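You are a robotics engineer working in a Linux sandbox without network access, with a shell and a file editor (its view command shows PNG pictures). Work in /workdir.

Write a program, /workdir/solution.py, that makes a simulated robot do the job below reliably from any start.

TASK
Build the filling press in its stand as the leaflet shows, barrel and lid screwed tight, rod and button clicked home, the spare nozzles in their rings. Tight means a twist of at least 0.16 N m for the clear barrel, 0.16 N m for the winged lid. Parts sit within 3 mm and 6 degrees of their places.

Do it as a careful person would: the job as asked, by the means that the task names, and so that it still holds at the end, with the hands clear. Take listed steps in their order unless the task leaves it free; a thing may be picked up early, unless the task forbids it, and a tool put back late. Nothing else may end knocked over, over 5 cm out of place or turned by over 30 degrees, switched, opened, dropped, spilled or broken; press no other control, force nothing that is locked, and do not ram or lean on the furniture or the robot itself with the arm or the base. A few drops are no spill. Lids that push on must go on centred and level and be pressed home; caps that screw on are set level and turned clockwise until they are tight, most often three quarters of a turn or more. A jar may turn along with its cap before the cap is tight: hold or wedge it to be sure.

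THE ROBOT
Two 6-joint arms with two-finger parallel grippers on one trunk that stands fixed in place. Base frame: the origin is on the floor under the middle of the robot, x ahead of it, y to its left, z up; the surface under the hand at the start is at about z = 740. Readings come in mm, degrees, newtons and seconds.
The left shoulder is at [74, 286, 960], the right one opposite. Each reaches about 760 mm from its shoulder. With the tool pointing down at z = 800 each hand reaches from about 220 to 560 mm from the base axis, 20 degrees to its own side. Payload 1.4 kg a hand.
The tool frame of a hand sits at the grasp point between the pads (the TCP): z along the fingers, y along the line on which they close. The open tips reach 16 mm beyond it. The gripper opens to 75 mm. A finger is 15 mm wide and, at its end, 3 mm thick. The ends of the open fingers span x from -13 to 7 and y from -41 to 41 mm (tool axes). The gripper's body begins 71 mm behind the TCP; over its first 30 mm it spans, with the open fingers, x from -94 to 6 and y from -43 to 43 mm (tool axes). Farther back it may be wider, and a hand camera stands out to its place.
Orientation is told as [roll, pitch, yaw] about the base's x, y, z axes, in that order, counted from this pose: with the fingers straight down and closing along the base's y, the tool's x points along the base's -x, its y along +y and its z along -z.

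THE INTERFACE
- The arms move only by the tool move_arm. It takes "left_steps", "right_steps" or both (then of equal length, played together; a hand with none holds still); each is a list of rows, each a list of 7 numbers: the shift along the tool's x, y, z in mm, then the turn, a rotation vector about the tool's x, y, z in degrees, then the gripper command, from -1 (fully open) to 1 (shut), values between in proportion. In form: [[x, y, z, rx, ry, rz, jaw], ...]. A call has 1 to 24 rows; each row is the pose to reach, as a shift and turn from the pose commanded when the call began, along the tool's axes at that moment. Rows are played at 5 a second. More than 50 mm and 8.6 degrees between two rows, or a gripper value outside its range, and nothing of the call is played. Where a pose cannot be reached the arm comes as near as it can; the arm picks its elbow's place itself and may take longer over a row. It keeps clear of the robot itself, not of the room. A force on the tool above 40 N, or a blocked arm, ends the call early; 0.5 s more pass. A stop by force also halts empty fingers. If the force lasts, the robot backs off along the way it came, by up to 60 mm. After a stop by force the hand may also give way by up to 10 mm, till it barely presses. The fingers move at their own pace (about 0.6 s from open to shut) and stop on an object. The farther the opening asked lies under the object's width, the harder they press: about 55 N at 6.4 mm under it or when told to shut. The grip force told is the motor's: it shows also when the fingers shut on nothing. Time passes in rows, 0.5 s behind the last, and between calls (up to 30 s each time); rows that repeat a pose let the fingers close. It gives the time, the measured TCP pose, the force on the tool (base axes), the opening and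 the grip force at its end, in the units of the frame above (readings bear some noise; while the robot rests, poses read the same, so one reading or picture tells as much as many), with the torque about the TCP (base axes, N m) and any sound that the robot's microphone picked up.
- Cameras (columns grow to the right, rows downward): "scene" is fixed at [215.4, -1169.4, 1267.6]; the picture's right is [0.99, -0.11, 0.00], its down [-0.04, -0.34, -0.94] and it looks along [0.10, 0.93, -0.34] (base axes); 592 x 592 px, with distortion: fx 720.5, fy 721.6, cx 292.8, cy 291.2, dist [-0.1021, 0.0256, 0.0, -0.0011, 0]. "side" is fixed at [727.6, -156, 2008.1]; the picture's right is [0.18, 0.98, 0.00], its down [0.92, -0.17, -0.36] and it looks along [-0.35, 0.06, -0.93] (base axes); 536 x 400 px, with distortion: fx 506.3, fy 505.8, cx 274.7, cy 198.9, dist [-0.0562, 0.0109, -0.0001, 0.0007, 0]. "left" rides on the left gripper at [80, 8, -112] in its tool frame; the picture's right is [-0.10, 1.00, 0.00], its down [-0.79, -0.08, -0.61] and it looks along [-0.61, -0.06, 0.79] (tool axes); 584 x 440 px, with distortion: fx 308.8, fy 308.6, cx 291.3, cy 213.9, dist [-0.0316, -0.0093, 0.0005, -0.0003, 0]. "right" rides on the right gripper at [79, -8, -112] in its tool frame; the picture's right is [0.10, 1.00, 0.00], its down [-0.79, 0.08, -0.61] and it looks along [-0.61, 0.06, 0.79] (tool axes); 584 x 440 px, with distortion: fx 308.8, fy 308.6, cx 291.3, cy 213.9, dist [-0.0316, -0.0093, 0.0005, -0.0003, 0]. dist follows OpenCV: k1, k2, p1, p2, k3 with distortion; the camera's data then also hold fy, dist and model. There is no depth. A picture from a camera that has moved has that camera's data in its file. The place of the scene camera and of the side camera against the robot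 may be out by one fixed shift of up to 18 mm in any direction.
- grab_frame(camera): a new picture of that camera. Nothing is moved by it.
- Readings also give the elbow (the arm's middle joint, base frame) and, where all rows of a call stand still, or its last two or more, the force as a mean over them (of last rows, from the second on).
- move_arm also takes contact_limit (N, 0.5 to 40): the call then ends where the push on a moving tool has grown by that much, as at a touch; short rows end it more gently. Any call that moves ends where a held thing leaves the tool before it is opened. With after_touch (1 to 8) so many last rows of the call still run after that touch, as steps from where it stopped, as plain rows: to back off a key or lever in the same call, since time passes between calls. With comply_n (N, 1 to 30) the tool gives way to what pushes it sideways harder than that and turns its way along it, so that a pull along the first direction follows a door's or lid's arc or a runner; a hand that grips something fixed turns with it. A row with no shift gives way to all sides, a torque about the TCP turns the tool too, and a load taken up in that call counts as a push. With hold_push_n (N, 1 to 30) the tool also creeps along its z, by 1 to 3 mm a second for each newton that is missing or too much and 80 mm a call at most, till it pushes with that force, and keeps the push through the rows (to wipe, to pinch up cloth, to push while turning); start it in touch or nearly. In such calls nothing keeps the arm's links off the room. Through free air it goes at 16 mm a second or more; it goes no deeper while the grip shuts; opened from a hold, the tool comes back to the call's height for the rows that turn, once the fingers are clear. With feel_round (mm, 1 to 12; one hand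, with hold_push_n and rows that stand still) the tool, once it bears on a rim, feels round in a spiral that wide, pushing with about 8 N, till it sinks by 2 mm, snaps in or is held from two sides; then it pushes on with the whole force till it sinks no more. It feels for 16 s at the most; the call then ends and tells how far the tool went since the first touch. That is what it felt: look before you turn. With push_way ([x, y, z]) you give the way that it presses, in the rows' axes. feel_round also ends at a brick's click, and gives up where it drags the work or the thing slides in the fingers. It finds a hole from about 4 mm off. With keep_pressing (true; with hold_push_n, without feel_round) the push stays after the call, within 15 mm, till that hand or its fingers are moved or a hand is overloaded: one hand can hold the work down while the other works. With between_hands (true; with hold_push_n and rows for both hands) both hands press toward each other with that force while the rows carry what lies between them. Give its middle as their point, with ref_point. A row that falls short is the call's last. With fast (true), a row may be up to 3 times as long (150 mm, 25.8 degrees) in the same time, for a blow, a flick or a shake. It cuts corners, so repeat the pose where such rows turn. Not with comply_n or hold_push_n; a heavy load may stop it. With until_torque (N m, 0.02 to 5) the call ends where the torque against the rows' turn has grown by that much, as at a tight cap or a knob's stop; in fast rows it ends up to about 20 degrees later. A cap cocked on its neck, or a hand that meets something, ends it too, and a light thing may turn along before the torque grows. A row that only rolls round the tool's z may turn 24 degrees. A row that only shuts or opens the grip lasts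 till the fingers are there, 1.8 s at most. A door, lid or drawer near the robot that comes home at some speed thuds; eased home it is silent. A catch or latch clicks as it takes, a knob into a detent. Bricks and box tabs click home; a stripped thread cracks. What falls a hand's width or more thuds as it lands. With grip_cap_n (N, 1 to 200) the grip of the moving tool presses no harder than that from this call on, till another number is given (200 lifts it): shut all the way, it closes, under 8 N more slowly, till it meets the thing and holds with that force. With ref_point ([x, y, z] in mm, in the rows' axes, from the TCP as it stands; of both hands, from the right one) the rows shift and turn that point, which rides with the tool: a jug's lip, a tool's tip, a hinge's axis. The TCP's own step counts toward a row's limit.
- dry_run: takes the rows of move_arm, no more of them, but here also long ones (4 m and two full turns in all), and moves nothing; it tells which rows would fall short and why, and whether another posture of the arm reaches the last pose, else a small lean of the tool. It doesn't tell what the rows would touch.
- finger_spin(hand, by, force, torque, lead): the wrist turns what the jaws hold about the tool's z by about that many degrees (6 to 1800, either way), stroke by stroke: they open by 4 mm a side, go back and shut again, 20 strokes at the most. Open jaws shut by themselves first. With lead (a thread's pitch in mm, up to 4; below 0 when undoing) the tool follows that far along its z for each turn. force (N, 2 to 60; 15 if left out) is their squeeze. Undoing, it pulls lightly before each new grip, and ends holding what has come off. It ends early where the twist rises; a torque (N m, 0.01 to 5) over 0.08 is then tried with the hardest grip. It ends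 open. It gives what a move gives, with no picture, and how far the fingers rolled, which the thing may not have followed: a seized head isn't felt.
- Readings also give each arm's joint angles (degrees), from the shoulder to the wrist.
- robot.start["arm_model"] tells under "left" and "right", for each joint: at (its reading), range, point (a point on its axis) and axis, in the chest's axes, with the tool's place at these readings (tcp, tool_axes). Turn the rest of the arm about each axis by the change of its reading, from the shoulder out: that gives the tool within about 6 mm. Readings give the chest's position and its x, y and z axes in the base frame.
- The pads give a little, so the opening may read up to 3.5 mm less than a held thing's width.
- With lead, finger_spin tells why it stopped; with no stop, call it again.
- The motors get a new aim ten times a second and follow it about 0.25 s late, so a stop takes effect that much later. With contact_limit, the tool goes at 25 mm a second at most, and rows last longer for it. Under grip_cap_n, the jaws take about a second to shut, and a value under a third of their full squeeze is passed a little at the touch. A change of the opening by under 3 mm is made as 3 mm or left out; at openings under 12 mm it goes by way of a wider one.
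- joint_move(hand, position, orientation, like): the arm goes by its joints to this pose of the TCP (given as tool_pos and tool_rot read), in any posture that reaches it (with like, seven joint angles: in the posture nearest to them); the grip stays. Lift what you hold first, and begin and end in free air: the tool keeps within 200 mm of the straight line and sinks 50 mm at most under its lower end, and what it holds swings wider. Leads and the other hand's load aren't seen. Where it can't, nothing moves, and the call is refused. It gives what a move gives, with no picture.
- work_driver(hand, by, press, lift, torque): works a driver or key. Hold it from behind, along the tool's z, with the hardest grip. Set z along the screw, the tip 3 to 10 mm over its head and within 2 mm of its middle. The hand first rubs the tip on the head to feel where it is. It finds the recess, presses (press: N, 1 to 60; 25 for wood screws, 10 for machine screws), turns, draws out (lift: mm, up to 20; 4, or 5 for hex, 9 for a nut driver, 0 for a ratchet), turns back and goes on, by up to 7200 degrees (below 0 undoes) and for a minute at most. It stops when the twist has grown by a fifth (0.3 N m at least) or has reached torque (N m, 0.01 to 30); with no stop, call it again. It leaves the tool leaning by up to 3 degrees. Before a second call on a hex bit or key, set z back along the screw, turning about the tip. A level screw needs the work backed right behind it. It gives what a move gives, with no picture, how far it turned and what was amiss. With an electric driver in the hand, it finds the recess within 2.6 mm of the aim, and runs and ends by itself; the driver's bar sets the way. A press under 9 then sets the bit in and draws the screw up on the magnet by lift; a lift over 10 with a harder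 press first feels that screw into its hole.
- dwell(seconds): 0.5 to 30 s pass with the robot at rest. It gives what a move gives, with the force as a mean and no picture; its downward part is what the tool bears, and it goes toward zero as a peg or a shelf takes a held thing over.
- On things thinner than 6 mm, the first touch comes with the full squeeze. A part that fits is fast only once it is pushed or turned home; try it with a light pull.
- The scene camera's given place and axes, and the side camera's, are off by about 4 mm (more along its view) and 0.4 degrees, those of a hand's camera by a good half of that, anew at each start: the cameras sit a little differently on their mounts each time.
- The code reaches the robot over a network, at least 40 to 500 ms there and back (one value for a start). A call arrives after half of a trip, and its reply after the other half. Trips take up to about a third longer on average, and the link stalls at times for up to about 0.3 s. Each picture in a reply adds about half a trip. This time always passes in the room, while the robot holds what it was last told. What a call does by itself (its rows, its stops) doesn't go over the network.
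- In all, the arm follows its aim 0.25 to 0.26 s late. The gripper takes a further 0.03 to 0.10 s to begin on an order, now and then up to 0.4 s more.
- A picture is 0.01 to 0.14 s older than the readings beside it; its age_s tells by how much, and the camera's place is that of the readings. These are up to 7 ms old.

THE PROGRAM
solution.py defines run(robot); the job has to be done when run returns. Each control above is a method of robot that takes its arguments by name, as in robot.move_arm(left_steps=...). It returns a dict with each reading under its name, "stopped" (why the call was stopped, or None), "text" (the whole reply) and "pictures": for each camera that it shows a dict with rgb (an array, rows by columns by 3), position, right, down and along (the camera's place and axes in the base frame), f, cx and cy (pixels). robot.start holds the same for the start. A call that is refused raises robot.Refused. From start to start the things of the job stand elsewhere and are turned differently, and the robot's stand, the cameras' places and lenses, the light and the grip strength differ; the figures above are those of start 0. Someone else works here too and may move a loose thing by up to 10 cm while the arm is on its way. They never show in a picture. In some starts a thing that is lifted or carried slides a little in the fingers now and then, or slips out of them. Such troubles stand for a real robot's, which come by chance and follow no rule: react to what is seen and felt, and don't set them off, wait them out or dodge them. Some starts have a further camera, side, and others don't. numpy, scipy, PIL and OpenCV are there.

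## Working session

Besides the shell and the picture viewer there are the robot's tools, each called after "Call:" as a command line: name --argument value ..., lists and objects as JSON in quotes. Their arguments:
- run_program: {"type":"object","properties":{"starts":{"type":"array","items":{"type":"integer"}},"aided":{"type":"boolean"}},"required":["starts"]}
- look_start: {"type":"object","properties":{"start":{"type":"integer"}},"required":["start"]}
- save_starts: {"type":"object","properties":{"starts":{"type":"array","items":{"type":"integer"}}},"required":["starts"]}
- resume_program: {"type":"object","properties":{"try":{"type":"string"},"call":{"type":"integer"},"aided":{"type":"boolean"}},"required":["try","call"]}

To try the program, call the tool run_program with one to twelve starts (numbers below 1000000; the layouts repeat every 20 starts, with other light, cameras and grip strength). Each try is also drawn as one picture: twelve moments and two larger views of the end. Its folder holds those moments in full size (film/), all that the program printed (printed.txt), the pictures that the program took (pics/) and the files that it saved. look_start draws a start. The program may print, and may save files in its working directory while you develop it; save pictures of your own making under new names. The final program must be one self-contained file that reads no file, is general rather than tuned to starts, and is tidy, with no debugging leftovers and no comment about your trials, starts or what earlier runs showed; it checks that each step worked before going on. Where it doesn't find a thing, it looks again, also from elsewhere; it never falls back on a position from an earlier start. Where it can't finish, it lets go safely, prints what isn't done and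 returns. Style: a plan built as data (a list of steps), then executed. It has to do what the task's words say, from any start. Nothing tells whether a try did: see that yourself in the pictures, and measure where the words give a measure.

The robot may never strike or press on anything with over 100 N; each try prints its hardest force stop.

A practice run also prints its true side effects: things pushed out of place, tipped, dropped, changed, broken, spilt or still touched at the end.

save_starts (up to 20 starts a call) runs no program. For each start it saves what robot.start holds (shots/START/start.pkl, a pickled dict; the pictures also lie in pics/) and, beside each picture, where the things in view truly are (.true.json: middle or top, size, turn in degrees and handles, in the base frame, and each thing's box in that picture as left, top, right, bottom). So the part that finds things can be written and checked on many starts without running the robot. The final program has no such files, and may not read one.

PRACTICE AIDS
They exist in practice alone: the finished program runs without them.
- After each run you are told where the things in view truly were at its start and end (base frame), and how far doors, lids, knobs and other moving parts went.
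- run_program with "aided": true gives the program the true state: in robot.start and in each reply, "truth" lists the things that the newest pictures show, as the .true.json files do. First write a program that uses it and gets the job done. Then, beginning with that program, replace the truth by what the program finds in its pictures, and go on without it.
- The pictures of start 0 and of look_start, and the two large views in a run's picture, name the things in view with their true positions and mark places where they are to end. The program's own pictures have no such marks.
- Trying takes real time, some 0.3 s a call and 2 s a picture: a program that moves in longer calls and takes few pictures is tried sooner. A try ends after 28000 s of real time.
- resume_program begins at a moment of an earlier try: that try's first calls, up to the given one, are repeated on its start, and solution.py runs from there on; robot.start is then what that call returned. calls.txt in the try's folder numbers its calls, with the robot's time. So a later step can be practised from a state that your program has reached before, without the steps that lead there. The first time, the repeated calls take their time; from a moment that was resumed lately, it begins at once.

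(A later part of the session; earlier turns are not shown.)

Call:
run_program --starts '[106,107,108,109,110,111,264]'

```text
start 106: the program ran to its end; ended at 1601 s after 978 calls; force stops 0; side effects: none; picture: runs/079_start106/film.png
truly, at the start (base frame, mm): press stand middle [531.0, 63.0, 765.0], turned -77.0 degrees; nozzle ring middle [416.0, 78.0, 747.0], turned -99.0 degrees; pink nozzle middle [412.0, -10.0, 759.0], turned 67.0 degrees; yellow nozzle middle [444.0, 228.0, 759.0], turned -115.0 degrees; green nozzle middle [390.0, 371.0, 759.0], turned -22.0 degrees; piston middle [642.0, 162.0, 751.0], turned 14.0 degrees; clear barrel middle [573.0, -102.0, 760.0], turned -17.0 degrees; plunger rod middle [383.0, 146.0, 798.0], turned -88.0 degrees; winged lid middle [393.0, -119.0, 751.0], turned -8.0 degrees; thumb button middle [453.0, 405.0, 752.0], turned 167.0 degrees; drying block middle [381.0, 212.0, 756.0], turned -88.0 degrees; green felt pen middle [447.0, 514.0, 758.0], turned -90.0 degrees; pen rest middle [447.0, 509.0, 749.0], turned -90.0 degrees; crank handle middle [347.0, 560.0, 756.0], turned -90.0 degrees; thumb nut middle [522.0, 520.0, 747.0], turned -90.0 degrees; purple pen holder middle [590.0, 515.0, 782.0], turned -90.0 degrees
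truly, at the end (base frame, mm): press stand middle [530.0, 64.0, 765.0], turned -79.0 degrees; nozzle ring middle [523.0, 103.0, 791.0], turned 98.0 degrees; pink nozzle middle [542.0, 4.0, 779.0], turned 50.0 degrees; yellow nozzle middle [522.0, 103.0, 782.0], turned -152.0 degrees; green nozzle middle [534.0, 45.0, 779.0], turned 28.0 degrees; piston middle [523.0, 103.0, 812.0], turned -4.0 degrees; clear barrel middle [523.0, 103.0, 837.0], turned 42.0 degrees; plunger rod middle [523.0, 103.0, 867.0], turned -97.0 degrees; winged lid middle [523.0, 103.0, 888.0], turned -79.0 degrees; thumb button middle [523.0, 103.0, 924.0], turned 136.0 degrees; crank handle middle [347.0, 560.0, 756.0], turned -90.0 degrees; green felt pen middle [447.0, 514.0, 758.0], turned -90.0 degrees; rubber chuck middle [347.0, 625.0, 750.0], turned -90.0 degrees; pen rest middle [447.0, 509.0, 749.0], turned -90.0 degrees; small wheel middle [427.0, 625.0, 754.0], turned -90.0 degrees; drying block middle [381.0, 212.0, 756.0], turned -88.0 degrees
The filling press is built.

start 107: the program ran to its end; ended at 1517 s after 970 calls; force stops 0; side effects: none; picture: runs/079_start107/film.png
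truly, at the start (base frame, mm): press stand middle [540.0, -41.0, 765.0], turned 82.0 degrees; nozzle ring middle [530.0, 126.0, 747.0], turned -179.0 degrees; pink nozzle middle [500.0, 228.0, 759.0], turned -43.0 degrees; yellow nozzle middle [251.0, -53.0, 759.0], turned 158.0 degrees; green nozzle middle [421.0, 137.0, 759.0], turned 19.0 degrees; piston middle [431.0, -222.0, 751.0], turned 18.0 degrees; clear barrel middle [306.0, -106.0, 761.0], turned -174.0 degrees; plunger rod middle [315.0, -29.0, 798.0], turned -96.0 degrees; winged lid middle [511.0, -209.0, 751.0], turned -91.0 degrees; thumb button middle [425.0, -17.0, 752.0], turned 64.0 degrees; drying block middle [321.0, 37.0, 756.0], turned -96.0 degrees; green felt pen middle [397.0, 364.0, 758.0], turned -90.0 degrees; pen rest middle [397.0, 359.0, 749.0], turned -90.0 degrees; crank handle middle [297.0, 410.0, 756.0], turned -90.0 degrees; thumb nut middle [472.0, 370.0, 747.0], turned -90.0 degrees; purple pen holder middle [540.0, 365.0, 782.0], turned -90.0 degrees
truly, at the end (base frame, mm): press stand middle [540.0, -41.0, 765.0], turned 82.0 degrees; nozzle ring middle [534.0, -81.0, 791.0], turned 139.0 degrees; pink nozzle middle [548.0, 18.0, 779.0], turned -158.0 degrees; yellow nozzle middle [535.0, -80.0, 782.0], turned 64.0 degrees; green nozzle middle [542.0, -22.0, 779.0], turned 12.0 degrees; piston middle [534.0, -81.0, 812.0], turned 23.0 degrees; clear barrel middle [534.0, -81.0, 837.0], turned 1.0 degrees; plunger rod middle [534.0, -81.0, 867.0], turned -131.0 degrees; winged lid middle [534.0, -81.0, 888.0], turned -101.0 degrees; thumb button middle [534.0, -81.0, 924.0], turned 41.0 degrees; crank handle middle [297.0, 410.0, 756.0], turned -90.0 degrees;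 rubber chuck middle [297.0, 475.0, 750.0], turned -90.0 degrees; small wheel middle [377.0, 475.0, 754.0], turned -90.0 degrees; drive wheel middle [352.0, 570.0, 753.0], turned -90.0 degrees; green felt pen middle [397.0, 364.0, 758.0], turned -90.0 degrees; pen rest middle [397.0, 359.0, 749.0], turned -90.0 degrees
The filling press is built.

start 108: the program ran to its end; ended at 900 s after 553 calls; force stops 0; side effects: none; picture: runs/079_start108/film.png
truly, at the start (base frame, mm): press stand middle [367.0, -160.0, 765.0], turned -75.0 degrees; nozzle ring middle [639.0, 85.0, 747.0], turned 171.0 degrees; pink nozzle middle [368.0, 298.0, 759.0], turned -5.0 degrees; yellow nozzle middle [448.0, 177.0, 750.0], turned 14.0 degrees; green nozzle middle [421.0, 236.0, 759.0], turned 173.0 degrees; piston middle [363.0, 77.0, 751.0], turned 99.0 degrees; clear barrel middle [607.0, -92.0, 760.0], turned -165.0 degrees; plunger rod middle [430.0, 4.0, 798.0], turned -95.0 degrees; winged lid middle [560.0, -185.0, 751.0], turned -41.0 degrees; thumb button middle [552.0, 292.0, 752.0], turned -96.0 degrees; crank handle middle [347.0, 510.0, 756.0], turned -90.0 degrees; rubber chuck middle [347.0, 575.0, 750.0], turned -90.0 degrees; green felt pen middle [447.0, 464.0, 758.0], turned -90.0 degrees; pen rest middle [447.0, 459.0, 749.0], turned -90.0 degrees; small wheel middle [427.0, 575.0, 754.0], turned -90.0 degrees; drying block middle [436.0, 70.0, 756.0], turned -95.0 degrees
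truly, at the end (base frame, mm): press stand middle [366.0, -161.0, 765.0], turned -76.0 degrees; nozzle ring middle [357.0, -122.0, 791.0], turned 161.0 degrees; pink nozzle middle [381.0, -220.0, 779.0], turned -126.0 degrees; yellow nozzle middle [357.0, -123.0, 782.0], turned -113.0 degrees; green nozzle middle [370.0, -179.0, 779.0], turned 128.0 degrees; piston middle [357.0, -122.0, 812.0], turned 41.0 degrees; clear barrel middle [357.0, -122.0, 837.0], turned -94.0 degrees; plunger rod middle [357.0, -122.0, 867.0], turned -95.0 degrees; winged lid middle [357.0, -122.0, 888.0], turned 103.0 degrees; thumb button middle [357.0, -122.0, 924.0], turned -155.0 degrees; crank handle middle [347.0, 510.0, 756.0], turned -90.0 degrees; green felt pen middle [447.0, 464.0, 758.0], turned -90.0 degrees; pen rest middle [447.0, 459.0, 749.0], turned -90.0 degrees; small wheel middle [427.0, 575.0, 754.0], turned -90.0 degrees; thumb nut middle [522.0, 470.0, 747.0], turned -90.0 degrees; drive wheel middle [402.0, 670.0, 753.0], turned -90.0 degrees
The filling press is built.

start 109: the program ran to its end; ended at 1460 s after 814 calls; force stops 0; side effects: none; picture: runs/079_start109/film.png
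truly, at the start (base frame, mm): press stand middle [495.0, 94.0, 765.0], turned -84.0 degrees; nozzle ring middle [427.0, 377.0, 747.0], turned -95.0 degrees; pink nozzle middle [204.0, 29.0, 759.0], turned -59.0 degrees; yellow nozzle middle [439.0, 251.0, 759.0], turned 65.0 degrees; green nozzle middle [218.0, 189.0, 759.0], turned 84.0 degrees; piston middle [226.0, 126.0, 751.0], turned -153.0 degrees; clear barrel middle [532.0, -97.0, 760.0], turned 5.0 degrees; plunger rod middle [300.0, 151.0, 798.0], turned -88.0 degrees; winged lid middle [371.0, -129.0, 751.0], turned 65.0 degrees; thumb button middle [373.0, 21.0, 752.0], turned 73.0 degrees; drying block middle [297.0, 217.0, 756.0], turned -88.0 degrees; green felt pen middle [347.0, 514.0, 758.0], turned -90.0 degrees; pen rest middle [347.0, 509.0, 749.0], turned -90.0 degrees; purple pen holder middle [490.0, 515.0, 782.0], turned -90.0 degrees; thumb nut middle [422.0, 520.0, 747.0], turned -90.0 degrees; leaflet middle [729.0, 127.0, 873.0], turned -95.0 degrees
truly, at the end (base frame, mm): press stand middle [494.0, 94.0, 765.0], turned -85.0 degrees; nozzle ring middle [490.0, 134.0, 791.0], turned -148.0 degrees; pink nozzle middle [500.0, 34.0, 779.0], turned 170.0 degrees; yellow nozzle middle [490.0, 135.0, 782.0], turned 47.0 degrees; green nozzle middle [496.0, 76.0, 779.0], turned 120.0 degrees; piston middle [490.0, 134.0, 812.0], turned -69.0 degrees; clear barrel middle [490.0, 134.0, 837.0], turned 113.0 degrees; plunger rod middle [490.0, 134.0, 867.0], turned -41.0 degrees; winged lid middle [490.0, 134.0, 888.0], turned 97.0 degrees; thumb button middle [490.0, 134.0, 924.0], turned 93.0 degrees; green felt pen middle [347.0, 514.0, 758.0], turned -90.0 degrees; crank handle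 middle [247.0, 560.0, 756.0], turned -90.0 degrees; pen rest middle [347.0, 509.0, 749.0], turned -90.0 degrees; thumb nut middle [422.0, 520.0, 747.0], turned -90.0 degrees; rubber chuck middle [247.0, 625.0, 750.0], turned -90.0 degrees; small wheel middle [327.0, 625.0, 754.0], turned -90.0 degrees
The filling press is built.

start 110: the program ran to its end; ended at 1657 s after 1001 calls; force stops 0; side effects: none; picture: runs/079_start110/film.png
truly, at the start (base frame, mm): press stand middle [531.0, 39.0, 765.0], turned -86.0 degrees; nozzle ring middle [587.0, 298.0, 747.0], turned 51.0 degrees; pink nozzle middle [351.0, 48.0, 759.0], turned -86.0 degrees; yellow nozzle middle [423.0, 222.0, 759.0], turned -130.0 degrees; green nozzle middle [427.0, 72.0, 759.0], turned -26.0 degrees; piston middle [642.0, -173.0, 751.0], turned -58.0 degrees; clear barrel middle [512.0, -134.0, 760.0], turned 81.0 degrees; plunger rod middle [354.0, 144.0, 798.0], turned -94.0 degrees; winged lid middle [379.0, -122.0, 751.0], turned -132.0 degrees; thumb button middle [624.0, 83.0, 752.0], turned 87.0 degrees; drying block middle [358.0, 210.0, 756.0], turned -94.0 degrees; green felt pen middle [447.0, 464.0, 758.0], turned -90.0 degrees; pen rest middle [447.0, 459.0, 749.0], turned -90.0 degrees; crank handle middle [347.0, 510.0, 756.0], turned -90.0 degrees
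truly, at the end (base frame, mm): press stand middle [528.0, 40.0, 765.0], turned -88.0 degrees; nozzle ring middle [527.0, 80.0, 791.0], turned -31.0 degrees; pink nozzle middle [531.0, -20.0, 779.0], turned -83.0 degrees; yellow nozzle middle [527.0, 79.0, 782.0], turned -169.0 degrees; green nozzle middle [529.0, 21.0, 779.0], turned -38.0 degrees; piston middle [527.0, 81.0, 812.0], turned -50.0 degrees; clear barrel middle [527.0, 80.0, 837.0], turned -94.0 degrees; plunger rod middle [527.0, 81.0, 867.0], turned -75.0 degrees; winged lid middle [527.0, 80.0, 888.0], turned -89.0 degrees; thumb button middle [527.0, 81.0, 924.0], turned 119.0 degrees; crank handle middle [347.0, 510.0, 756.0], turned -90.0 degrees; rubber chuck middle [347.0, 575.0, 750.0], turned -90.0 degrees; green felt pen middle [447.0, 464.0, 758.0], turned -90.0 degrees; pen rest middle [447.0, 459.0, 749.0], turned -90.0 degrees; small wheel middle [427.0, 575.0, 754.0], turned -90.0 degrees; drying block middle [357.0, 210.0, 756.0], turned -94.0 degrees
The filling press is built.

start 111: the program ran to its end; ended at 1241 s after 792 calls; force stops 0; side effects: none; picture: runs/079_start111/film.png
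truly, at the start (base frame, mm): press stand middle [608.0, 73.0, 765.0], turned -93.0 degrees; nozzle ring middle [537.0, -185.0, 747.0], turned -171.0 degrees; pink nozzle middle [446.0, 233.0, 759.0], turned 155.0 degrees; yellow nozzle middle [379.0, -144.0, 759.0], turned -1.0 degrees; green nozzle middle [437.0, 312.0, 759.0], turned 161.0 degrees; piston middle [649.0, -73.0, 751.0], turned 84.0 degrees; clear barrel middle [505.0, -65.0, 760.0], turned -170.0 degrees; plunger rod middle [362.0, 138.0, 798.0], turned -92.0 degrees; winged lid middle [444.0, 55.0, 751.0], turned 154.0 degrees; thumb button middle [354.0, 34.0, 752.0], turned 90.0 degrees; drying block middle [365.0, 204.0, 756.0], turned -92.0 degrees; green felt pen middle [447.0, 464.0, 758.0], turned -90.0 degrees; pen rest middle [447.0, 459.0, 749.0], turned -90.0 degrees; crank handle middle [347.0, 510.0, 756.0], turned -90.0 degrees; thumb nut middle [522.0, 470.0, 747.0], turned -90.0 degrees; purple pen holder middle [590.0, 465.0, 782.0], turned -90.0 degrees
truly, at the end (base frame, mm): press stand middle [607.0, 74.0, 765.0], turned -95.0 degrees; nozzle ring middle [610.0, 114.0, 791.0], turned 142.0 degrees; pink nozzle middle [602.0, 13.0, 779.0], turned 119.0 degrees; yellow nozzle middle [610.0, 114.0, 782.0], turned 44.0 degrees; green nozzle middle [606.0, 55.0, 779.0], turned 110.0 degrees; piston middle [610.0, 114.0, 812.0], turned 144.0 degrees; clear barrel middle [610.0, 114.0, 837.0], turned -22.0 degrees; plunger rod middle [610.0, 114.0, 867.0], turned -59.0 degrees; winged lid middle [610.0, 114.0, 888.0], turned 85.0 degrees; thumb button middle [610.0, 114.0, 924.0], turned 107.0 degrees; crank handle middle [347.0, 510.0, 756.0], turned -90.0 degrees; green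 felt pen middle [447.0, 464.0, 758.0], turned -90.0 degrees; pen rest middle [447.0, 459.0, 749.0], turned -90.0 degrees; small wheel middle [427.0, 575.0, 754.0], turned -90.0 degrees; thumb nut middle [522.0, 470.0, 747.0], turned -90.0 degrees; drying block middle [365.0, 205.0, 756.0], turned -92.0 degrees
The filling press is built.

start 264: the program ran to its end; ended at 1703 s after 956 calls; force stops 0; side effects: none; picture: runs/079_start264/film.png
truly, at the start (base frame, mm): press stand middle [667.0, 38.0, 765.0], turned -95.0 degrees; nozzle ring middle [768.0, -90.0, 747.0], turned 1.0 degrees; pink nozzle middle [521.0, 156.0, 759.0], turned -27.0 degrees; yellow nozzle middle [387.0, 374.0, 759.0], turned 121.0 degrees; green nozzle middle [401.0, -45.0, 759.0], turned -145.0 degrees; piston middle [583.0, 167.0, 751.0], turned -17.0 degrees; clear barrel middle [552.0, -180.0, 760.0], turned 178.0 degrees; plunger rod middle [406.0, 92.0, 798.0], turned -103.0 degrees; winged lid middle [545.0, 68.0, 751.0], turned 1.0 degrees; thumb button middle [429.0, -120.0, 752.0], turned -150.0 degrees; crank handle middle [397.0, 510.0, 756.0], turned -90.0 degrees; rubber chuck middle [397.0, 575.0, 750.0], turned -90.0 degrees; green felt pen middle [497.0, 464.0, 758.0], turned -90.0 degrees; pen rest middle [497.0, 459.0, 749.0], turned -90.0 degrees; small wheel middle [477.0, 575.0, 754.0], turned -90.0 degrees; drive wheel middle [452.0, 670.0, 753.0], turned -90.0 degrees
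truly, at the end (base frame, mm): press stand middle [655.0, 42.0, 765.0], turned -107.0 degrees; nozzle ring middle [667.0, 80.0, 791.0], turned 71.0 degrees; pink nozzle middle [639.0, -16.0, 779.0], turned -56.0 degrees; yellow nozzle middle [666.0, 80.0, 782.0], turned 28.0 degrees; green nozzle middle [650.0, 24.0, 779.0], turned -130.0 degrees; piston middle [666.0, 81.0, 812.0], turned 6.0 degrees; clear barrel middle [667.0, 80.0, 837.0], turned 119.0 degrees; plunger rod middle [666.0, 80.0, 867.0], turned -100.0 degrees; winged lid middle [667.0, 80.0, 888.0], turned -114.0 degrees; thumb button middle [666.0, 80.0, 924.0], turned -120.0 degrees; crank handle middle [397.0, 510.0, 756.0], turned -90.0 degrees; rubber chuck middle [397.0, 575.0, 750.0], turned -90.0 degrees; green felt pen middle [497.0, 464.0, 758.0], turned -90.0 degrees; pen rest middle [497.0, 459.0, 749.0], turned -90.0 degrees; small wheel middle [477.0, 575.0, 754.0], turned -90.0 degrees; drive wheel middle [452.0, 670.0, 753.0], turned -90.0 degrees
The filling press is built.
```

```bash
cd /workdir && cmp solution.py bak/final_079.py && echo same && wc -l solution.py && ls
```

```text
same
2451 solution.py
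bak
dev.py
dry.npy
e47.py
e48.py
e49.py
e50.py
e51.py
e52.py
e53.py
e54.py
e55.py
e56.py
e57.py
e58.py
e59.py
e60.py
e61.py
e62.py
e63.py
e64.py
e65.py
e66.py
e67.py
e68.py
e69.py
e70.py
ed.py
final.py
kin.py
lay.py
lays.pkl
lg.sh
lib0.py
lib1.py
lib2.py
log.txt
meas.py
mk.sh
mont.py
montage.py
o1.txt
o1_old.txt
o2.txt
o2_old.txt
pics
runs
sfm.py
shots
showv.py
solution.py
src
start0
surv.py
t1.py
t10.py
t11.py
t12.py
t13.py
t14.py
t15.py
t16.py
t17.py
t18.py
t19.py
t2.py
t20.py
t21.py
t22.py
t23.py
t24.py
t25.py
t26.py
t27.py
t28.py
t29.py
t3.py
t30.py
t31.py
t32.py
t33.py
t34.py
t35.py
t36.py
t37.py
t38.py
t39.py
t4.py
t40.py
t41.py
t42.py
t43.py
t44.py
t45.py
t46.py
t47.py
t48.py
t49.py
t5.py
t50.py
t51.py
t52.py
t53.py
t54.py
t55.py
t56.py
t57.py
t58.py
t59.py
t6.py
t60.py
t61.py
t62.py
t63.py
t64.py
t65.py
t66.py
t67.py
t68.py
t69.py
t7.py
t70.py
t71.py
t72.py
t73.py
t74.py
t75.py
t76.py
t77.py
t78.py
t79.py
t8.py
t80.py
t81.py
t82.py
t83.py
t84.py
t85.py
t86.py
t87.py
t88.py
t89.py
t9.py
t90.py
v
x_aided.py
x_drop.py
x_drop2.py
x_drop3.py
x_e1.py
x_four.py
x_fric.py
x_job.py
x_r73.py
x_resume.py
x_run.py
x_survey.py
```

Call:
run_program --starts '[112,113,114,116,117,118,175]'

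```text
start 112: the program ran to its end; ended at 1280 s after 682 calls; force stops 0; side effects: none; picture: runs/080_start112/film.png
truly, at the start (base frame, mm): press stand middle [474.0, 156.0, 765.0], turned 99.0 degrees; nozzle ring middle [404.0, -3.0, 747.0], turned -180.0 degrees; pink nozzle middle [476.0, 315.0, 759.0], turned 123.0 degrees; yellow nozzle middle [204.0, 314.0, 759.0], turned 15.0 degrees; green nozzle middle [476.0, 26.0, 759.0], turned 12.0 degrees; piston middle [290.0, 2.0, 751.0], turned 128.0 degrees; clear barrel middle [422.0, -139.0, 760.0], turned 110.0 degrees; plunger rod middle [272.0, 90.0, 798.0], turned -101.0 degrees; winged lid middle [309.0, -156.0, 751.0], turned -137.0 degrees; thumb button middle [284.0, 339.0, 752.0], turned -11.0 degrees; drying block middle [285.0, 155.0, 756.0], turned -101.0 degrees; green felt pen middle [347.0, 464.0, 758.0], turned -90.0 degrees; pen rest middle [347.0, 459.0, 749.0], turned -90.0 degrees; purple pen holder middle [490.0, 465.0, 782.0], turned -90.0 degrees; thumb nut middle [422.0, 470.0, 747.0], turned -90.0 degrees; crank handle middle [247.0, 510.0, 756.0], turned -90.0 degrees
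truly, at the end (base frame, mm): press stand middle [474.0, 156.0, 765.0], turned 99.0 degrees; nozzle ring middle [480.0, 116.0, 791.0], turned 157.0 degrees; pink nozzle middle [464.0, 215.0, 779.0], turned 52.0 degrees; yellow nozzle middle [480.0, 117.0, 782.0], turned -129.0 degrees; green nozzle middle [471.0, 175.0, 779.0], turned 22.0 degrees; piston middle [479.0, 116.0, 812.0], turned 153.0 degrees; clear barrel middle [480.0, 116.0, 837.0], turned -117.0 degrees; plunger rod middle [479.0, 116.0, 867.0], turned -54.0 degrees; winged lid middle [480.0, 116.0, 888.0], turned -80.0 degrees; thumb button middle [479.0, 116.0, 924.0], turned -124.0 degrees; crank handle middle [247.0, 510.0, 756.0], turned -90.0 degrees; green felt pen middle [347.0, 464.0, 758.0], turned -90.0 degrees; pen rest middle [347.0, 459.0, 749.0], turned -90.0 degrees; rubber chuck middle [247.0, 575.0, 750.0], turned -90.0 degrees; small wheel middle [327.0, 575.0, 754.0], turned -90.0 degrees; thumb nut middle [422.0, 470.0, 747.0], turned -90.0 degrees
The filling press is built.

start 113: the program ran to its end; ended at 1195 s after 751 calls; force stops 0; side effects: none; picture: runs/080_start113/film.png
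truly, at the start (base frame, mm): press stand middle [565.0, 23.0, 765.0], turned 105.0 degrees; nozzle ring middle [367.0, -98.0, 747.0], turned 172.0 degrees; pink nozzle middle [283.0, -96.0, 759.0], turned 15.0 degrees; yellow nozzle middle [276.0, 132.0, 759.0], turned -13.0 degrees; green nozzle middle [332.0, 6.0, 759.0], turned -166.0 degrees; piston middle [275.0, -198.0, 751.0], turned 64.0 degrees; clear barrel middle [544.0, -146.0, 760.0], turned -93.0 degrees; plunger rod middle [335.0, 64.0, 798.0], turned -98.0 degrees; winged lid middle [574.0, -262.0, 751.0], turned 24.0 degrees; thumb button middle [444.0, -72.0, 752.0], turned -141.0 degrees; drying block middle [344.0, 129.0, 756.0], turned -98.0 degrees; green felt pen middle [397.0, 364.0, 758.0], turned -90.0 degrees; pen rest middle [397.0, 359.0, 749.0], turned -90.0 degrees; crank handle middle [297.0, 410.0, 756.0], turned -90.0 degrees
truly, at the end (base frame, mm): press stand middle [565.0, 23.0, 765.0], turned 104.0 degrees; nozzle ring middle [575.0, -15.0, 791.0], turned 162.0 degrees; pink nozzle middle [550.0, 82.0, 779.0], turned 45.0 degrees; yellow nozzle middle [576.0, -15.0, 782.0], turned -62.0 degrees; green nozzle middle [561.0, 42.0, 779.0], turned 164.0 degrees; piston middle [575.0, -15.0, 812.0], turned 114.0 degrees; clear barrel middle [575.0, -15.0, 837.0], turned -156.0 degrees; plunger rod middle [575.0, -15.0, 867.0], turned -123.0 degrees; winged lid middle [575.0, -15.0, 888.0], turned 103.0 degrees; thumb button middle [575.0, -15.0, 924.0], turned -140.0 degrees; crank handle middle [297.0, 410.0, 756.0], turned -90.0 degrees; rubber chuck middle [297.0, 475.0, 750.0], turned -90.0 degrees; small wheel middle [377.0, 475.0, 754.0], turned -90.0 degrees; green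 felt pen middle [397.0, 364.0, 758.0], turned -90.0 degrees; drive wheel middle [352.0, 570.0, 753.0], turned -90.0 degrees; pen rest middle [397.0, 359.0, 749.0], turned -90.0 degrees
The filling press is built.

start 114: the program ran to its end; ended at 1124 s after 665 calls; force stops 0; side effects: none; picture: runs/080_start114/film.png
truly, at the start (base frame, mm): press stand middle [529.0, -6.0, 765.0], turned 89.0 degrees; nozzle ring middle [531.0, 152.0, 747.0], turned -128.0 degrees; pink nozzle middle [312.0, 2.0, 759.0], turned 171.0 degrees; yellow nozzle middle [483.0, 302.0, 759.0], turned 21.0 degrees; green nozzle middle [482.0, 244.0, 759.0], turned 88.0 degrees; piston middle [423.0, 25.0, 751.0], turned 27.0 degrees; clear barrel middle [254.0, -114.0, 760.0], turned -162.0 degrees; plunger rod middle [317.0, 120.0, 798.0], turned -92.0 degrees; winged lid middle [566.0, -193.0, 751.0], turned 27.0 degrees; thumb button middle [440.0, -103.0, 752.0], turned -85.0 degrees; crank handle middle [297.0, 510.0, 756.0], turned -90.0 degrees; green felt pen middle [397.0, 464.0, 758.0], turned -90.0 degrees; rubber chuck middle [297.0, 575.0, 750.0], turned -90.0 degrees; pen rest middle [397.0, 459.0, 749.0], turned -90.0 degrees; small wheel middle [377.0, 575.0, 754.0], turned -90.0 degrees; thumb nut middle [472.0, 470.0, 747.0], turned -90.0 degrees
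truly, at the end (base frame, mm): press stand middle [529.0, -6.0, 765.0], turned 89.0 degrees; nozzle ring middle [528.0, -46.0, 791.0], turned -154.0 degrees; pink nozzle middle [530.0, 55.0, 779.0], turned 170.0 degrees; yellow nozzle middle [529.0, -46.0, 782.0], turned -76.0 degrees; green nozzle middle [529.0, 12.0, 779.0], turned 46.0 degrees; piston middle [529.0, -46.0, 812.0], turned 4.0 degrees; clear barrel middle [528.0, -46.0, 837.0], turned -154.0 degrees; plunger rod middle [529.0, -46.0, 867.0], turned -137.0 degrees; winged lid middle [528.0, -46.0, 888.0], turned 89.0 degrees; thumb button middle [529.0, -46.0, 924.0], turned -72.0 degrees; crank handle middle [297.0, 510.0, 756.0], turned -90.0 degrees; green felt pen middle [397.0, 464.0, 758.0], turned -90.0 degrees; rubber chuck middle [297.0, 575.0, 750.0], turned -90.0 degrees; pen rest middle [397.0, 459.0, 749.0], turned -90.0 degrees; small wheel middle [377.0, 575.0, 754.0], turned -90.0 degrees; purple pen holder middle [540.0, 465.0, 782.0], turned -90.0 degrees
The filling press is built.

start 116: the program ran to its end; ended at 1344 s after 818 calls; force stops 0; side effects: none; picture: runs/080_start116/film.png
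truly, at the start (base frame, mm): press stand middle [473.0, -180.0, 765.0], turned -80.0 degrees; nozzle ring middle [512.0, 10.0, 747.0], turned 123.0 degrees; pink nozzle middle [288.0, -17.0, 759.0], turned -89.0 degrees; yellow nozzle middle [411.0, 208.0, 759.0], turned -24.0 degrees; green nozzle middle [363.0, 320.0, 759.0], turned -22.0 degrees; piston middle [254.0, -98.0, 751.0], turned -153.0 degrees; clear barrel middle [337.0, -127.0, 760.0], turned -121.0 degrees; plunger rod middle [293.0, 59.0, 798.0], turned -96.0 degrees; winged lid middle [201.0, -200.0, 751.0], turned 138.0 degrees; thumb button middle [437.0, 92.0, 752.0], turned 104.0 degrees; crank handle middle [247.0, 460.0, 756.0], turned -90.0 degrees; green felt pen middle [347.0, 414.0, 758.0], turned -90.0 degrees; pen rest middle [347.0, 409.0, 749.0], turned -90.0 degrees; rubber chuck middle [247.0, 525.0, 750.0], turned -90.0 degrees; small wheel middle [327.0, 525.0, 754.0], turned -90.0 degrees; thumb nut middle [422.0, 420.0, 747.0], turned -90.0 degrees
truly, at the end (base frame, mm): press stand middle [473.0, -180.0, 765.0], turned -80.0 degrees; nozzle ring middle [466.0, -141.0, 791.0], turned 157.0 degrees; pink nozzle middle [484.0, -241.0, 779.0], turned -93.0 degrees; yellow nozzle middle [466.0, -140.0, 782.0], turned -39.0 degrees; green nozzle middle [476.0, -199.0, 779.0], turned -145.0 degrees; piston middle [466.0, -141.0, 812.0], turned 134.0 degrees; clear barrel middle [466.0, -141.0, 837.0], turned 86.0 degrees; plunger rod middle [466.0, -141.0, 867.0], turned -142.0 degrees; winged lid middle [466.0, -141.0, 888.0], turned -78.0 degrees; thumb button middle [466.0, -141.0, 924.0], turned 88.0 degrees; crank handle middle [247.0, 460.0, 756.0], turned -90.0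 degrees; green felt pen middle [347.0, 414.0, 758.0], turned -90.0 degrees; rubber chuck middle [247.0, 525.0, 750.0], turned -90.0 degrees; pen rest middle [347.0, 409.0, 749.0], turned -90.0 degrees; small wheel middle [327.0, 525.0, 754.0], turned -90.0 degrees; thumb nut middle [422.0, 420.0, 747.0], turned -90.0 degrees
The filling press is built.

start 117: the program ran to its end; ended at 1149 s after 695 calls; force stops 0; side effects: none; picture: runs/080_start117/film.png
truly, at the start (base frame, mm): press stand middle [515.0, -19.0, 765.0], turned -90.0 degrees; nozzle ring middle [332.0, -71.0, 747.0], turned -94.0 degrees; pink nozzle middle [227.0, -52.0, 759.0], turned -85.0 degrees; yellow nozzle middle [332.0, 58.0, 759.0], turned -108.0 degrees; green nozzle middle [334.0, 148.0, 759.0], turned -130.0 degrees; piston middle [366.0, -301.0, 751.0], turned -79.0 degrees; clear barrel middle [495.0, -267.0, 760.0], turned 59.0 degrees; plunger rod middle [272.0, -1.0, 798.0], turned -90.0 degrees; winged lid middle [283.0, -169.0, 751.0], turned -97.0 degrees; thumb button middle [357.0, 3.0, 752.0], turned -179.0 degrees; drying block middle [272.0, 65.0, 756.0], turned -90.0 degrees; green felt pen middle [347.0, 364.0, 758.0], turned -90.0 degrees; pen rest middle [347.0, 359.0, 749.0], turned -90.0 degrees; thumb nut middle [422.0, 370.0, 747.0], turned -90.0 degrees; purple pen holder middle [490.0, 365.0, 782.0], turned -90.0 degrees; crank handle middle [247.0, 410.0, 756.0], turned -90.0 degrees
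truly, at the end (base frame, mm): press stand middle [515.0, -19.0, 765.0], turned -91.0 degrees; nozzle ring middle [515.0, 21.0, 791.0], turned -93.0 degrees; pink nozzle middle [514.0, -79.0, 779.0], turned -115.0 degrees; yellow nozzle middle [515.0, 21.0, 782.0], turned -79.0 degrees; green nozzle middle [515.0, -38.0, 779.0], turned -177.0 degrees; piston middle [515.0, 21.0, 812.0], turned -90.0 degrees; clear barrel middle [515.0, 21.0, 837.0], turned 0.0 degrees; plunger rod middle [515.0, 21.0, 867.0], turned -51.0 degrees; winged lid middle [515.0, 21.0, 888.0], turned -92.0 degrees; thumb button middle [515.0, 21.0, 924.0], turned -165.0 degrees; crank handle middle [247.0, 410.0, 756.0], turned -90.0 degrees; rubber chuck middle [247.0, 475.0, 750.0], turned -90.0 degrees; small wheel middle [327.0, 475.0, 754.0], turned -90.0 degrees; green felt pen middle [347.0, 364.0, 758.0], turned -90.0 degrees; drive wheel middle [302.0, 570.0, 753.0], turned -90.0 degrees; pen rest middle [347.0, 359.0, 749.0], turned -90.0 degrees
The filling press is built.

start 118: the program ran to its end; ended at 1242 s after 741 calls; force stops 0; side effects: none; picture: runs/080_start118/film.png
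truly, at the start (base frame, mm): press stand middle [550.0, -68.0, 765.0], turned -93.0 degrees; nozzle ring middle [558.0, 182.0, 747.0], turned 162.0 degrees; pink nozzle middle [270.0, -7.0, 759.0], turned 97.0 degrees; yellow nozzle middle [507.0, 100.0, 759.0], turned -175.0 degrees; green nozzle middle [389.0, 220.0, 759.0], turned -54.0 degrees; piston middle [428.0, -77.0, 751.0], turned 142.0 degrees; clear barrel middle [436.0, -178.0, 760.0], turned 130.0 degrees; plunger rod middle [321.0, 99.0, 798.0], turned -90.0 degrees; winged lid middle [389.0, 22.0, 751.0], turned -3.0 degrees; thumb button middle [444.0, 330.0, 752.0], turned 174.0 degrees; crank handle middle [297.0, 510.0, 756.0], turned -90.0 degrees; green felt pen middle [397.0, 464.0, 758.0], turned -90.0 degrees; rubber chuck middle [297.0, 575.0, 750.0], turned -90.0 degrees; pen rest middle [397.0, 459.0, 749.0], turned -90.0 degrees; small wheel middle [377.0, 575.0, 754.0], turned -90.0 degrees; thumb nut middle [472.0, 470.0, 747.0], turned -90.0 degrees
truly, at the end (base frame, mm): press stand middle [550.0, -68.0, 765.0], turned -94.0 degrees; nozzle ring middle [552.0, -28.0, 791.0], turned 85.0 degrees; pink nozzle middle [545.0, -129.0, 779.0], turned 81.0 degrees; yellow nozzle middle [552.0, -28.0, 782.0], turned 156.0 degrees; green nozzle middle [548.0, -87.0, 779.0], turned -57.0 degrees; piston middle [552.0, -27.0, 812.0], turned 122.0 degrees; clear barrel middle [552.0, -28.0, 837.0], turned 40.0 degrees; plunger rod middle [552.0, -27.0, 867.0], turned -134.0 degrees; winged lid middle [552.0, -28.0, 888.0], turned 88.0 degrees; thumb button middle [552.0, -27.0, 924.0], turned 130.0 degrees; crank handle middle [297.0, 510.0, 756.0], turned -90.0 degrees; green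 felt pen middle [397.0, 464.0, 758.0], turned -90.0 degrees; pen rest middle [397.0, 459.0, 749.0], turned -90.0 degrees; thumb nut middle [472.0, 470.0, 747.0], turned -90.0 degrees; purple pen holder middle [540.0, 465.0, 782.0], turned -90.0 degrees; drying block middle [321.0, 165.0, 756.0], turned -90.0 degrees
The filling press is built.

start 175: the program ran to its end; ended at 2263 s after 1259 calls; force stops 0; side effects: none; picture: runs/080_start175/film.png
truly, at the start (base frame, mm): press stand middle [575.0, -33.0, 765.0], turned -94.0 degrees; nozzle ring middle [496.0, 125.0, 747.0], turned 52.0 degrees; pink nozzle middle [485.0, -50.0, 759.0], turned 117.0 degrees; yellow nozzle middle [486.0, 232.0, 759.0], turned 22.0 degrees; green nozzle middle [432.0, -94.0, 759.0], turned 22.0 degrees; piston middle [357.0, -110.0, 751.0], turned 56.0 degrees; clear barrel middle [609.0, -234.0, 760.0], turned -49.0 degrees; plunger rod middle [322.0, -29.0, 798.0], turned -83.0 degrees; winged lid middle [389.0, -245.0, 751.0], turned -76.0 degrees; thumb button middle [439.0, 7.0, 752.0], turned 168.0 degrees; crank handle middle [297.0, 410.0, 756.0], turned -90.0 degrees; rubber chuck middle [297.0, 475.0, 750.0], turned -90.0 degrees; small wheel middle [377.0, 475.0, 754.0], turned -90.0 degrees; green felt pen middle [397.0, 364.0, 758.0], turned -90.0 degrees; pen rest middle [397.0, 359.0, 749.0], turned -90.0 degrees; drive wheel middle [352.0, 570.0, 753.0], turned -90.0 degrees
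truly, at the end (base frame, mm): press stand middle [574.0, -33.0, 765.0], turned -95.0 degrees; nozzle ring middle [577.0, 7.0, 791.0], turned 22.0 degrees; pink nozzle middle [568.0, -94.0, 779.0], turned 140.0 degrees; yellow nozzle middle [577.0, 8.0, 782.0], turned -53.0 degrees; green nozzle middle [572.0, -51.0, 779.0], turned 12.0 degrees; piston middle [577.0, 7.0, 812.0], turned -1.0 degrees; clear barrel middle [577.0, 7.0, 837.0], turned 24.0 degrees; plunger rod middle [577.0, 7.0, 867.0], turned -58.0 degrees; winged lid middle [577.0, 7.0, 888.0], turned -96.0 degrees; thumb button middle [577.0, 7.0, 924.0], turned 148.0 degrees; crank handle middle [297.0, 410.0, 756.0], turned -90.0 degrees; rubber chuck middle [297.0, 475.0, 750.0], turned -90.0 degrees; small wheel middle [377.0, 475.0, 754.0], turned -90.0 degrees; drive wheel middle [352.0, 570.0, 753.0], turned -90.0 degrees; green felt pen middle [397.0, 364.0, 758.0], turned -90.0 degrees; pen rest middle [397.0, 359.0, 749.0], turned -90.0 degrees
The filling press is built.
```

```bash
cd /workdir && for d in runs/080_*; do echo "== $d"; cat $d/printed.txt | head -40; done
```

```text
== runs/080_start112
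The filling press is built.
== runs/080_start113
The filling press is built.
== runs/080_start114
The filling press is built.
== runs/080_start116
The filling press is built.
== runs/080_start117
The filling press is built.
== runs/080_start118
The filling press is built.
== runs/080_start175
The filling press is built.
```

View /workdir/runs/080_start175/film.png

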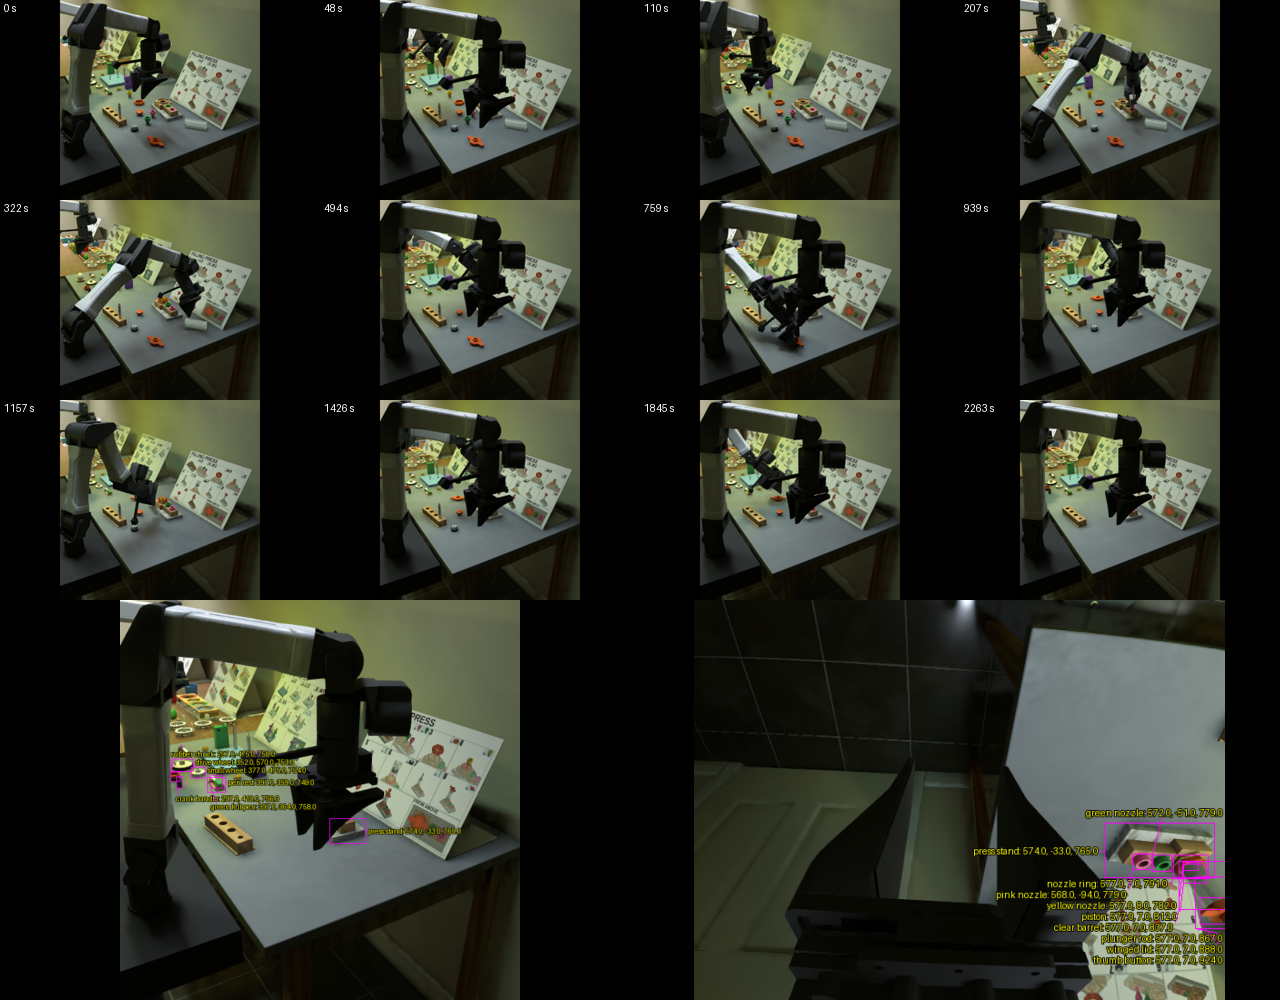

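```bash
cd /workdir && ls runs/080_start175; head -5 runs/080_start175/calls.txt | cut -c1-400; echo; for d in runs/079_* runs/080_*; do echo "== $d $(wc -l < $d/calls.txt)"; grep -oiE 'thud|click|crack|blocked|left the (tool|fingers)|slip[a-z]*|slid[a-z]*|refused' $d/calls.txt | sort | uniq -c | tr '\n' ' '; echo; done
```

```text
calls.txt
film
film.png
pics
printed.txt
solution.py
1 1.0 s joint_move
2 2.5 s joint_move
3 5.0 s move_arm
4 6.3 s dwell
5 6.6 s grab_frame

== runs/079_start106 978

== runs/079_start107 970

== runs/079_start108 553

== runs/079_start109 814

== runs/079_start110 1001

== runs/079_start111 792

== runs/079_start264 956

== runs/080_start112 682

== runs/080_start113 751

== runs/080_start114 665

== runs/080_start116 818

== runs/080_start117 695

== runs/080_start118 741

== runs/080_start175 1259
```

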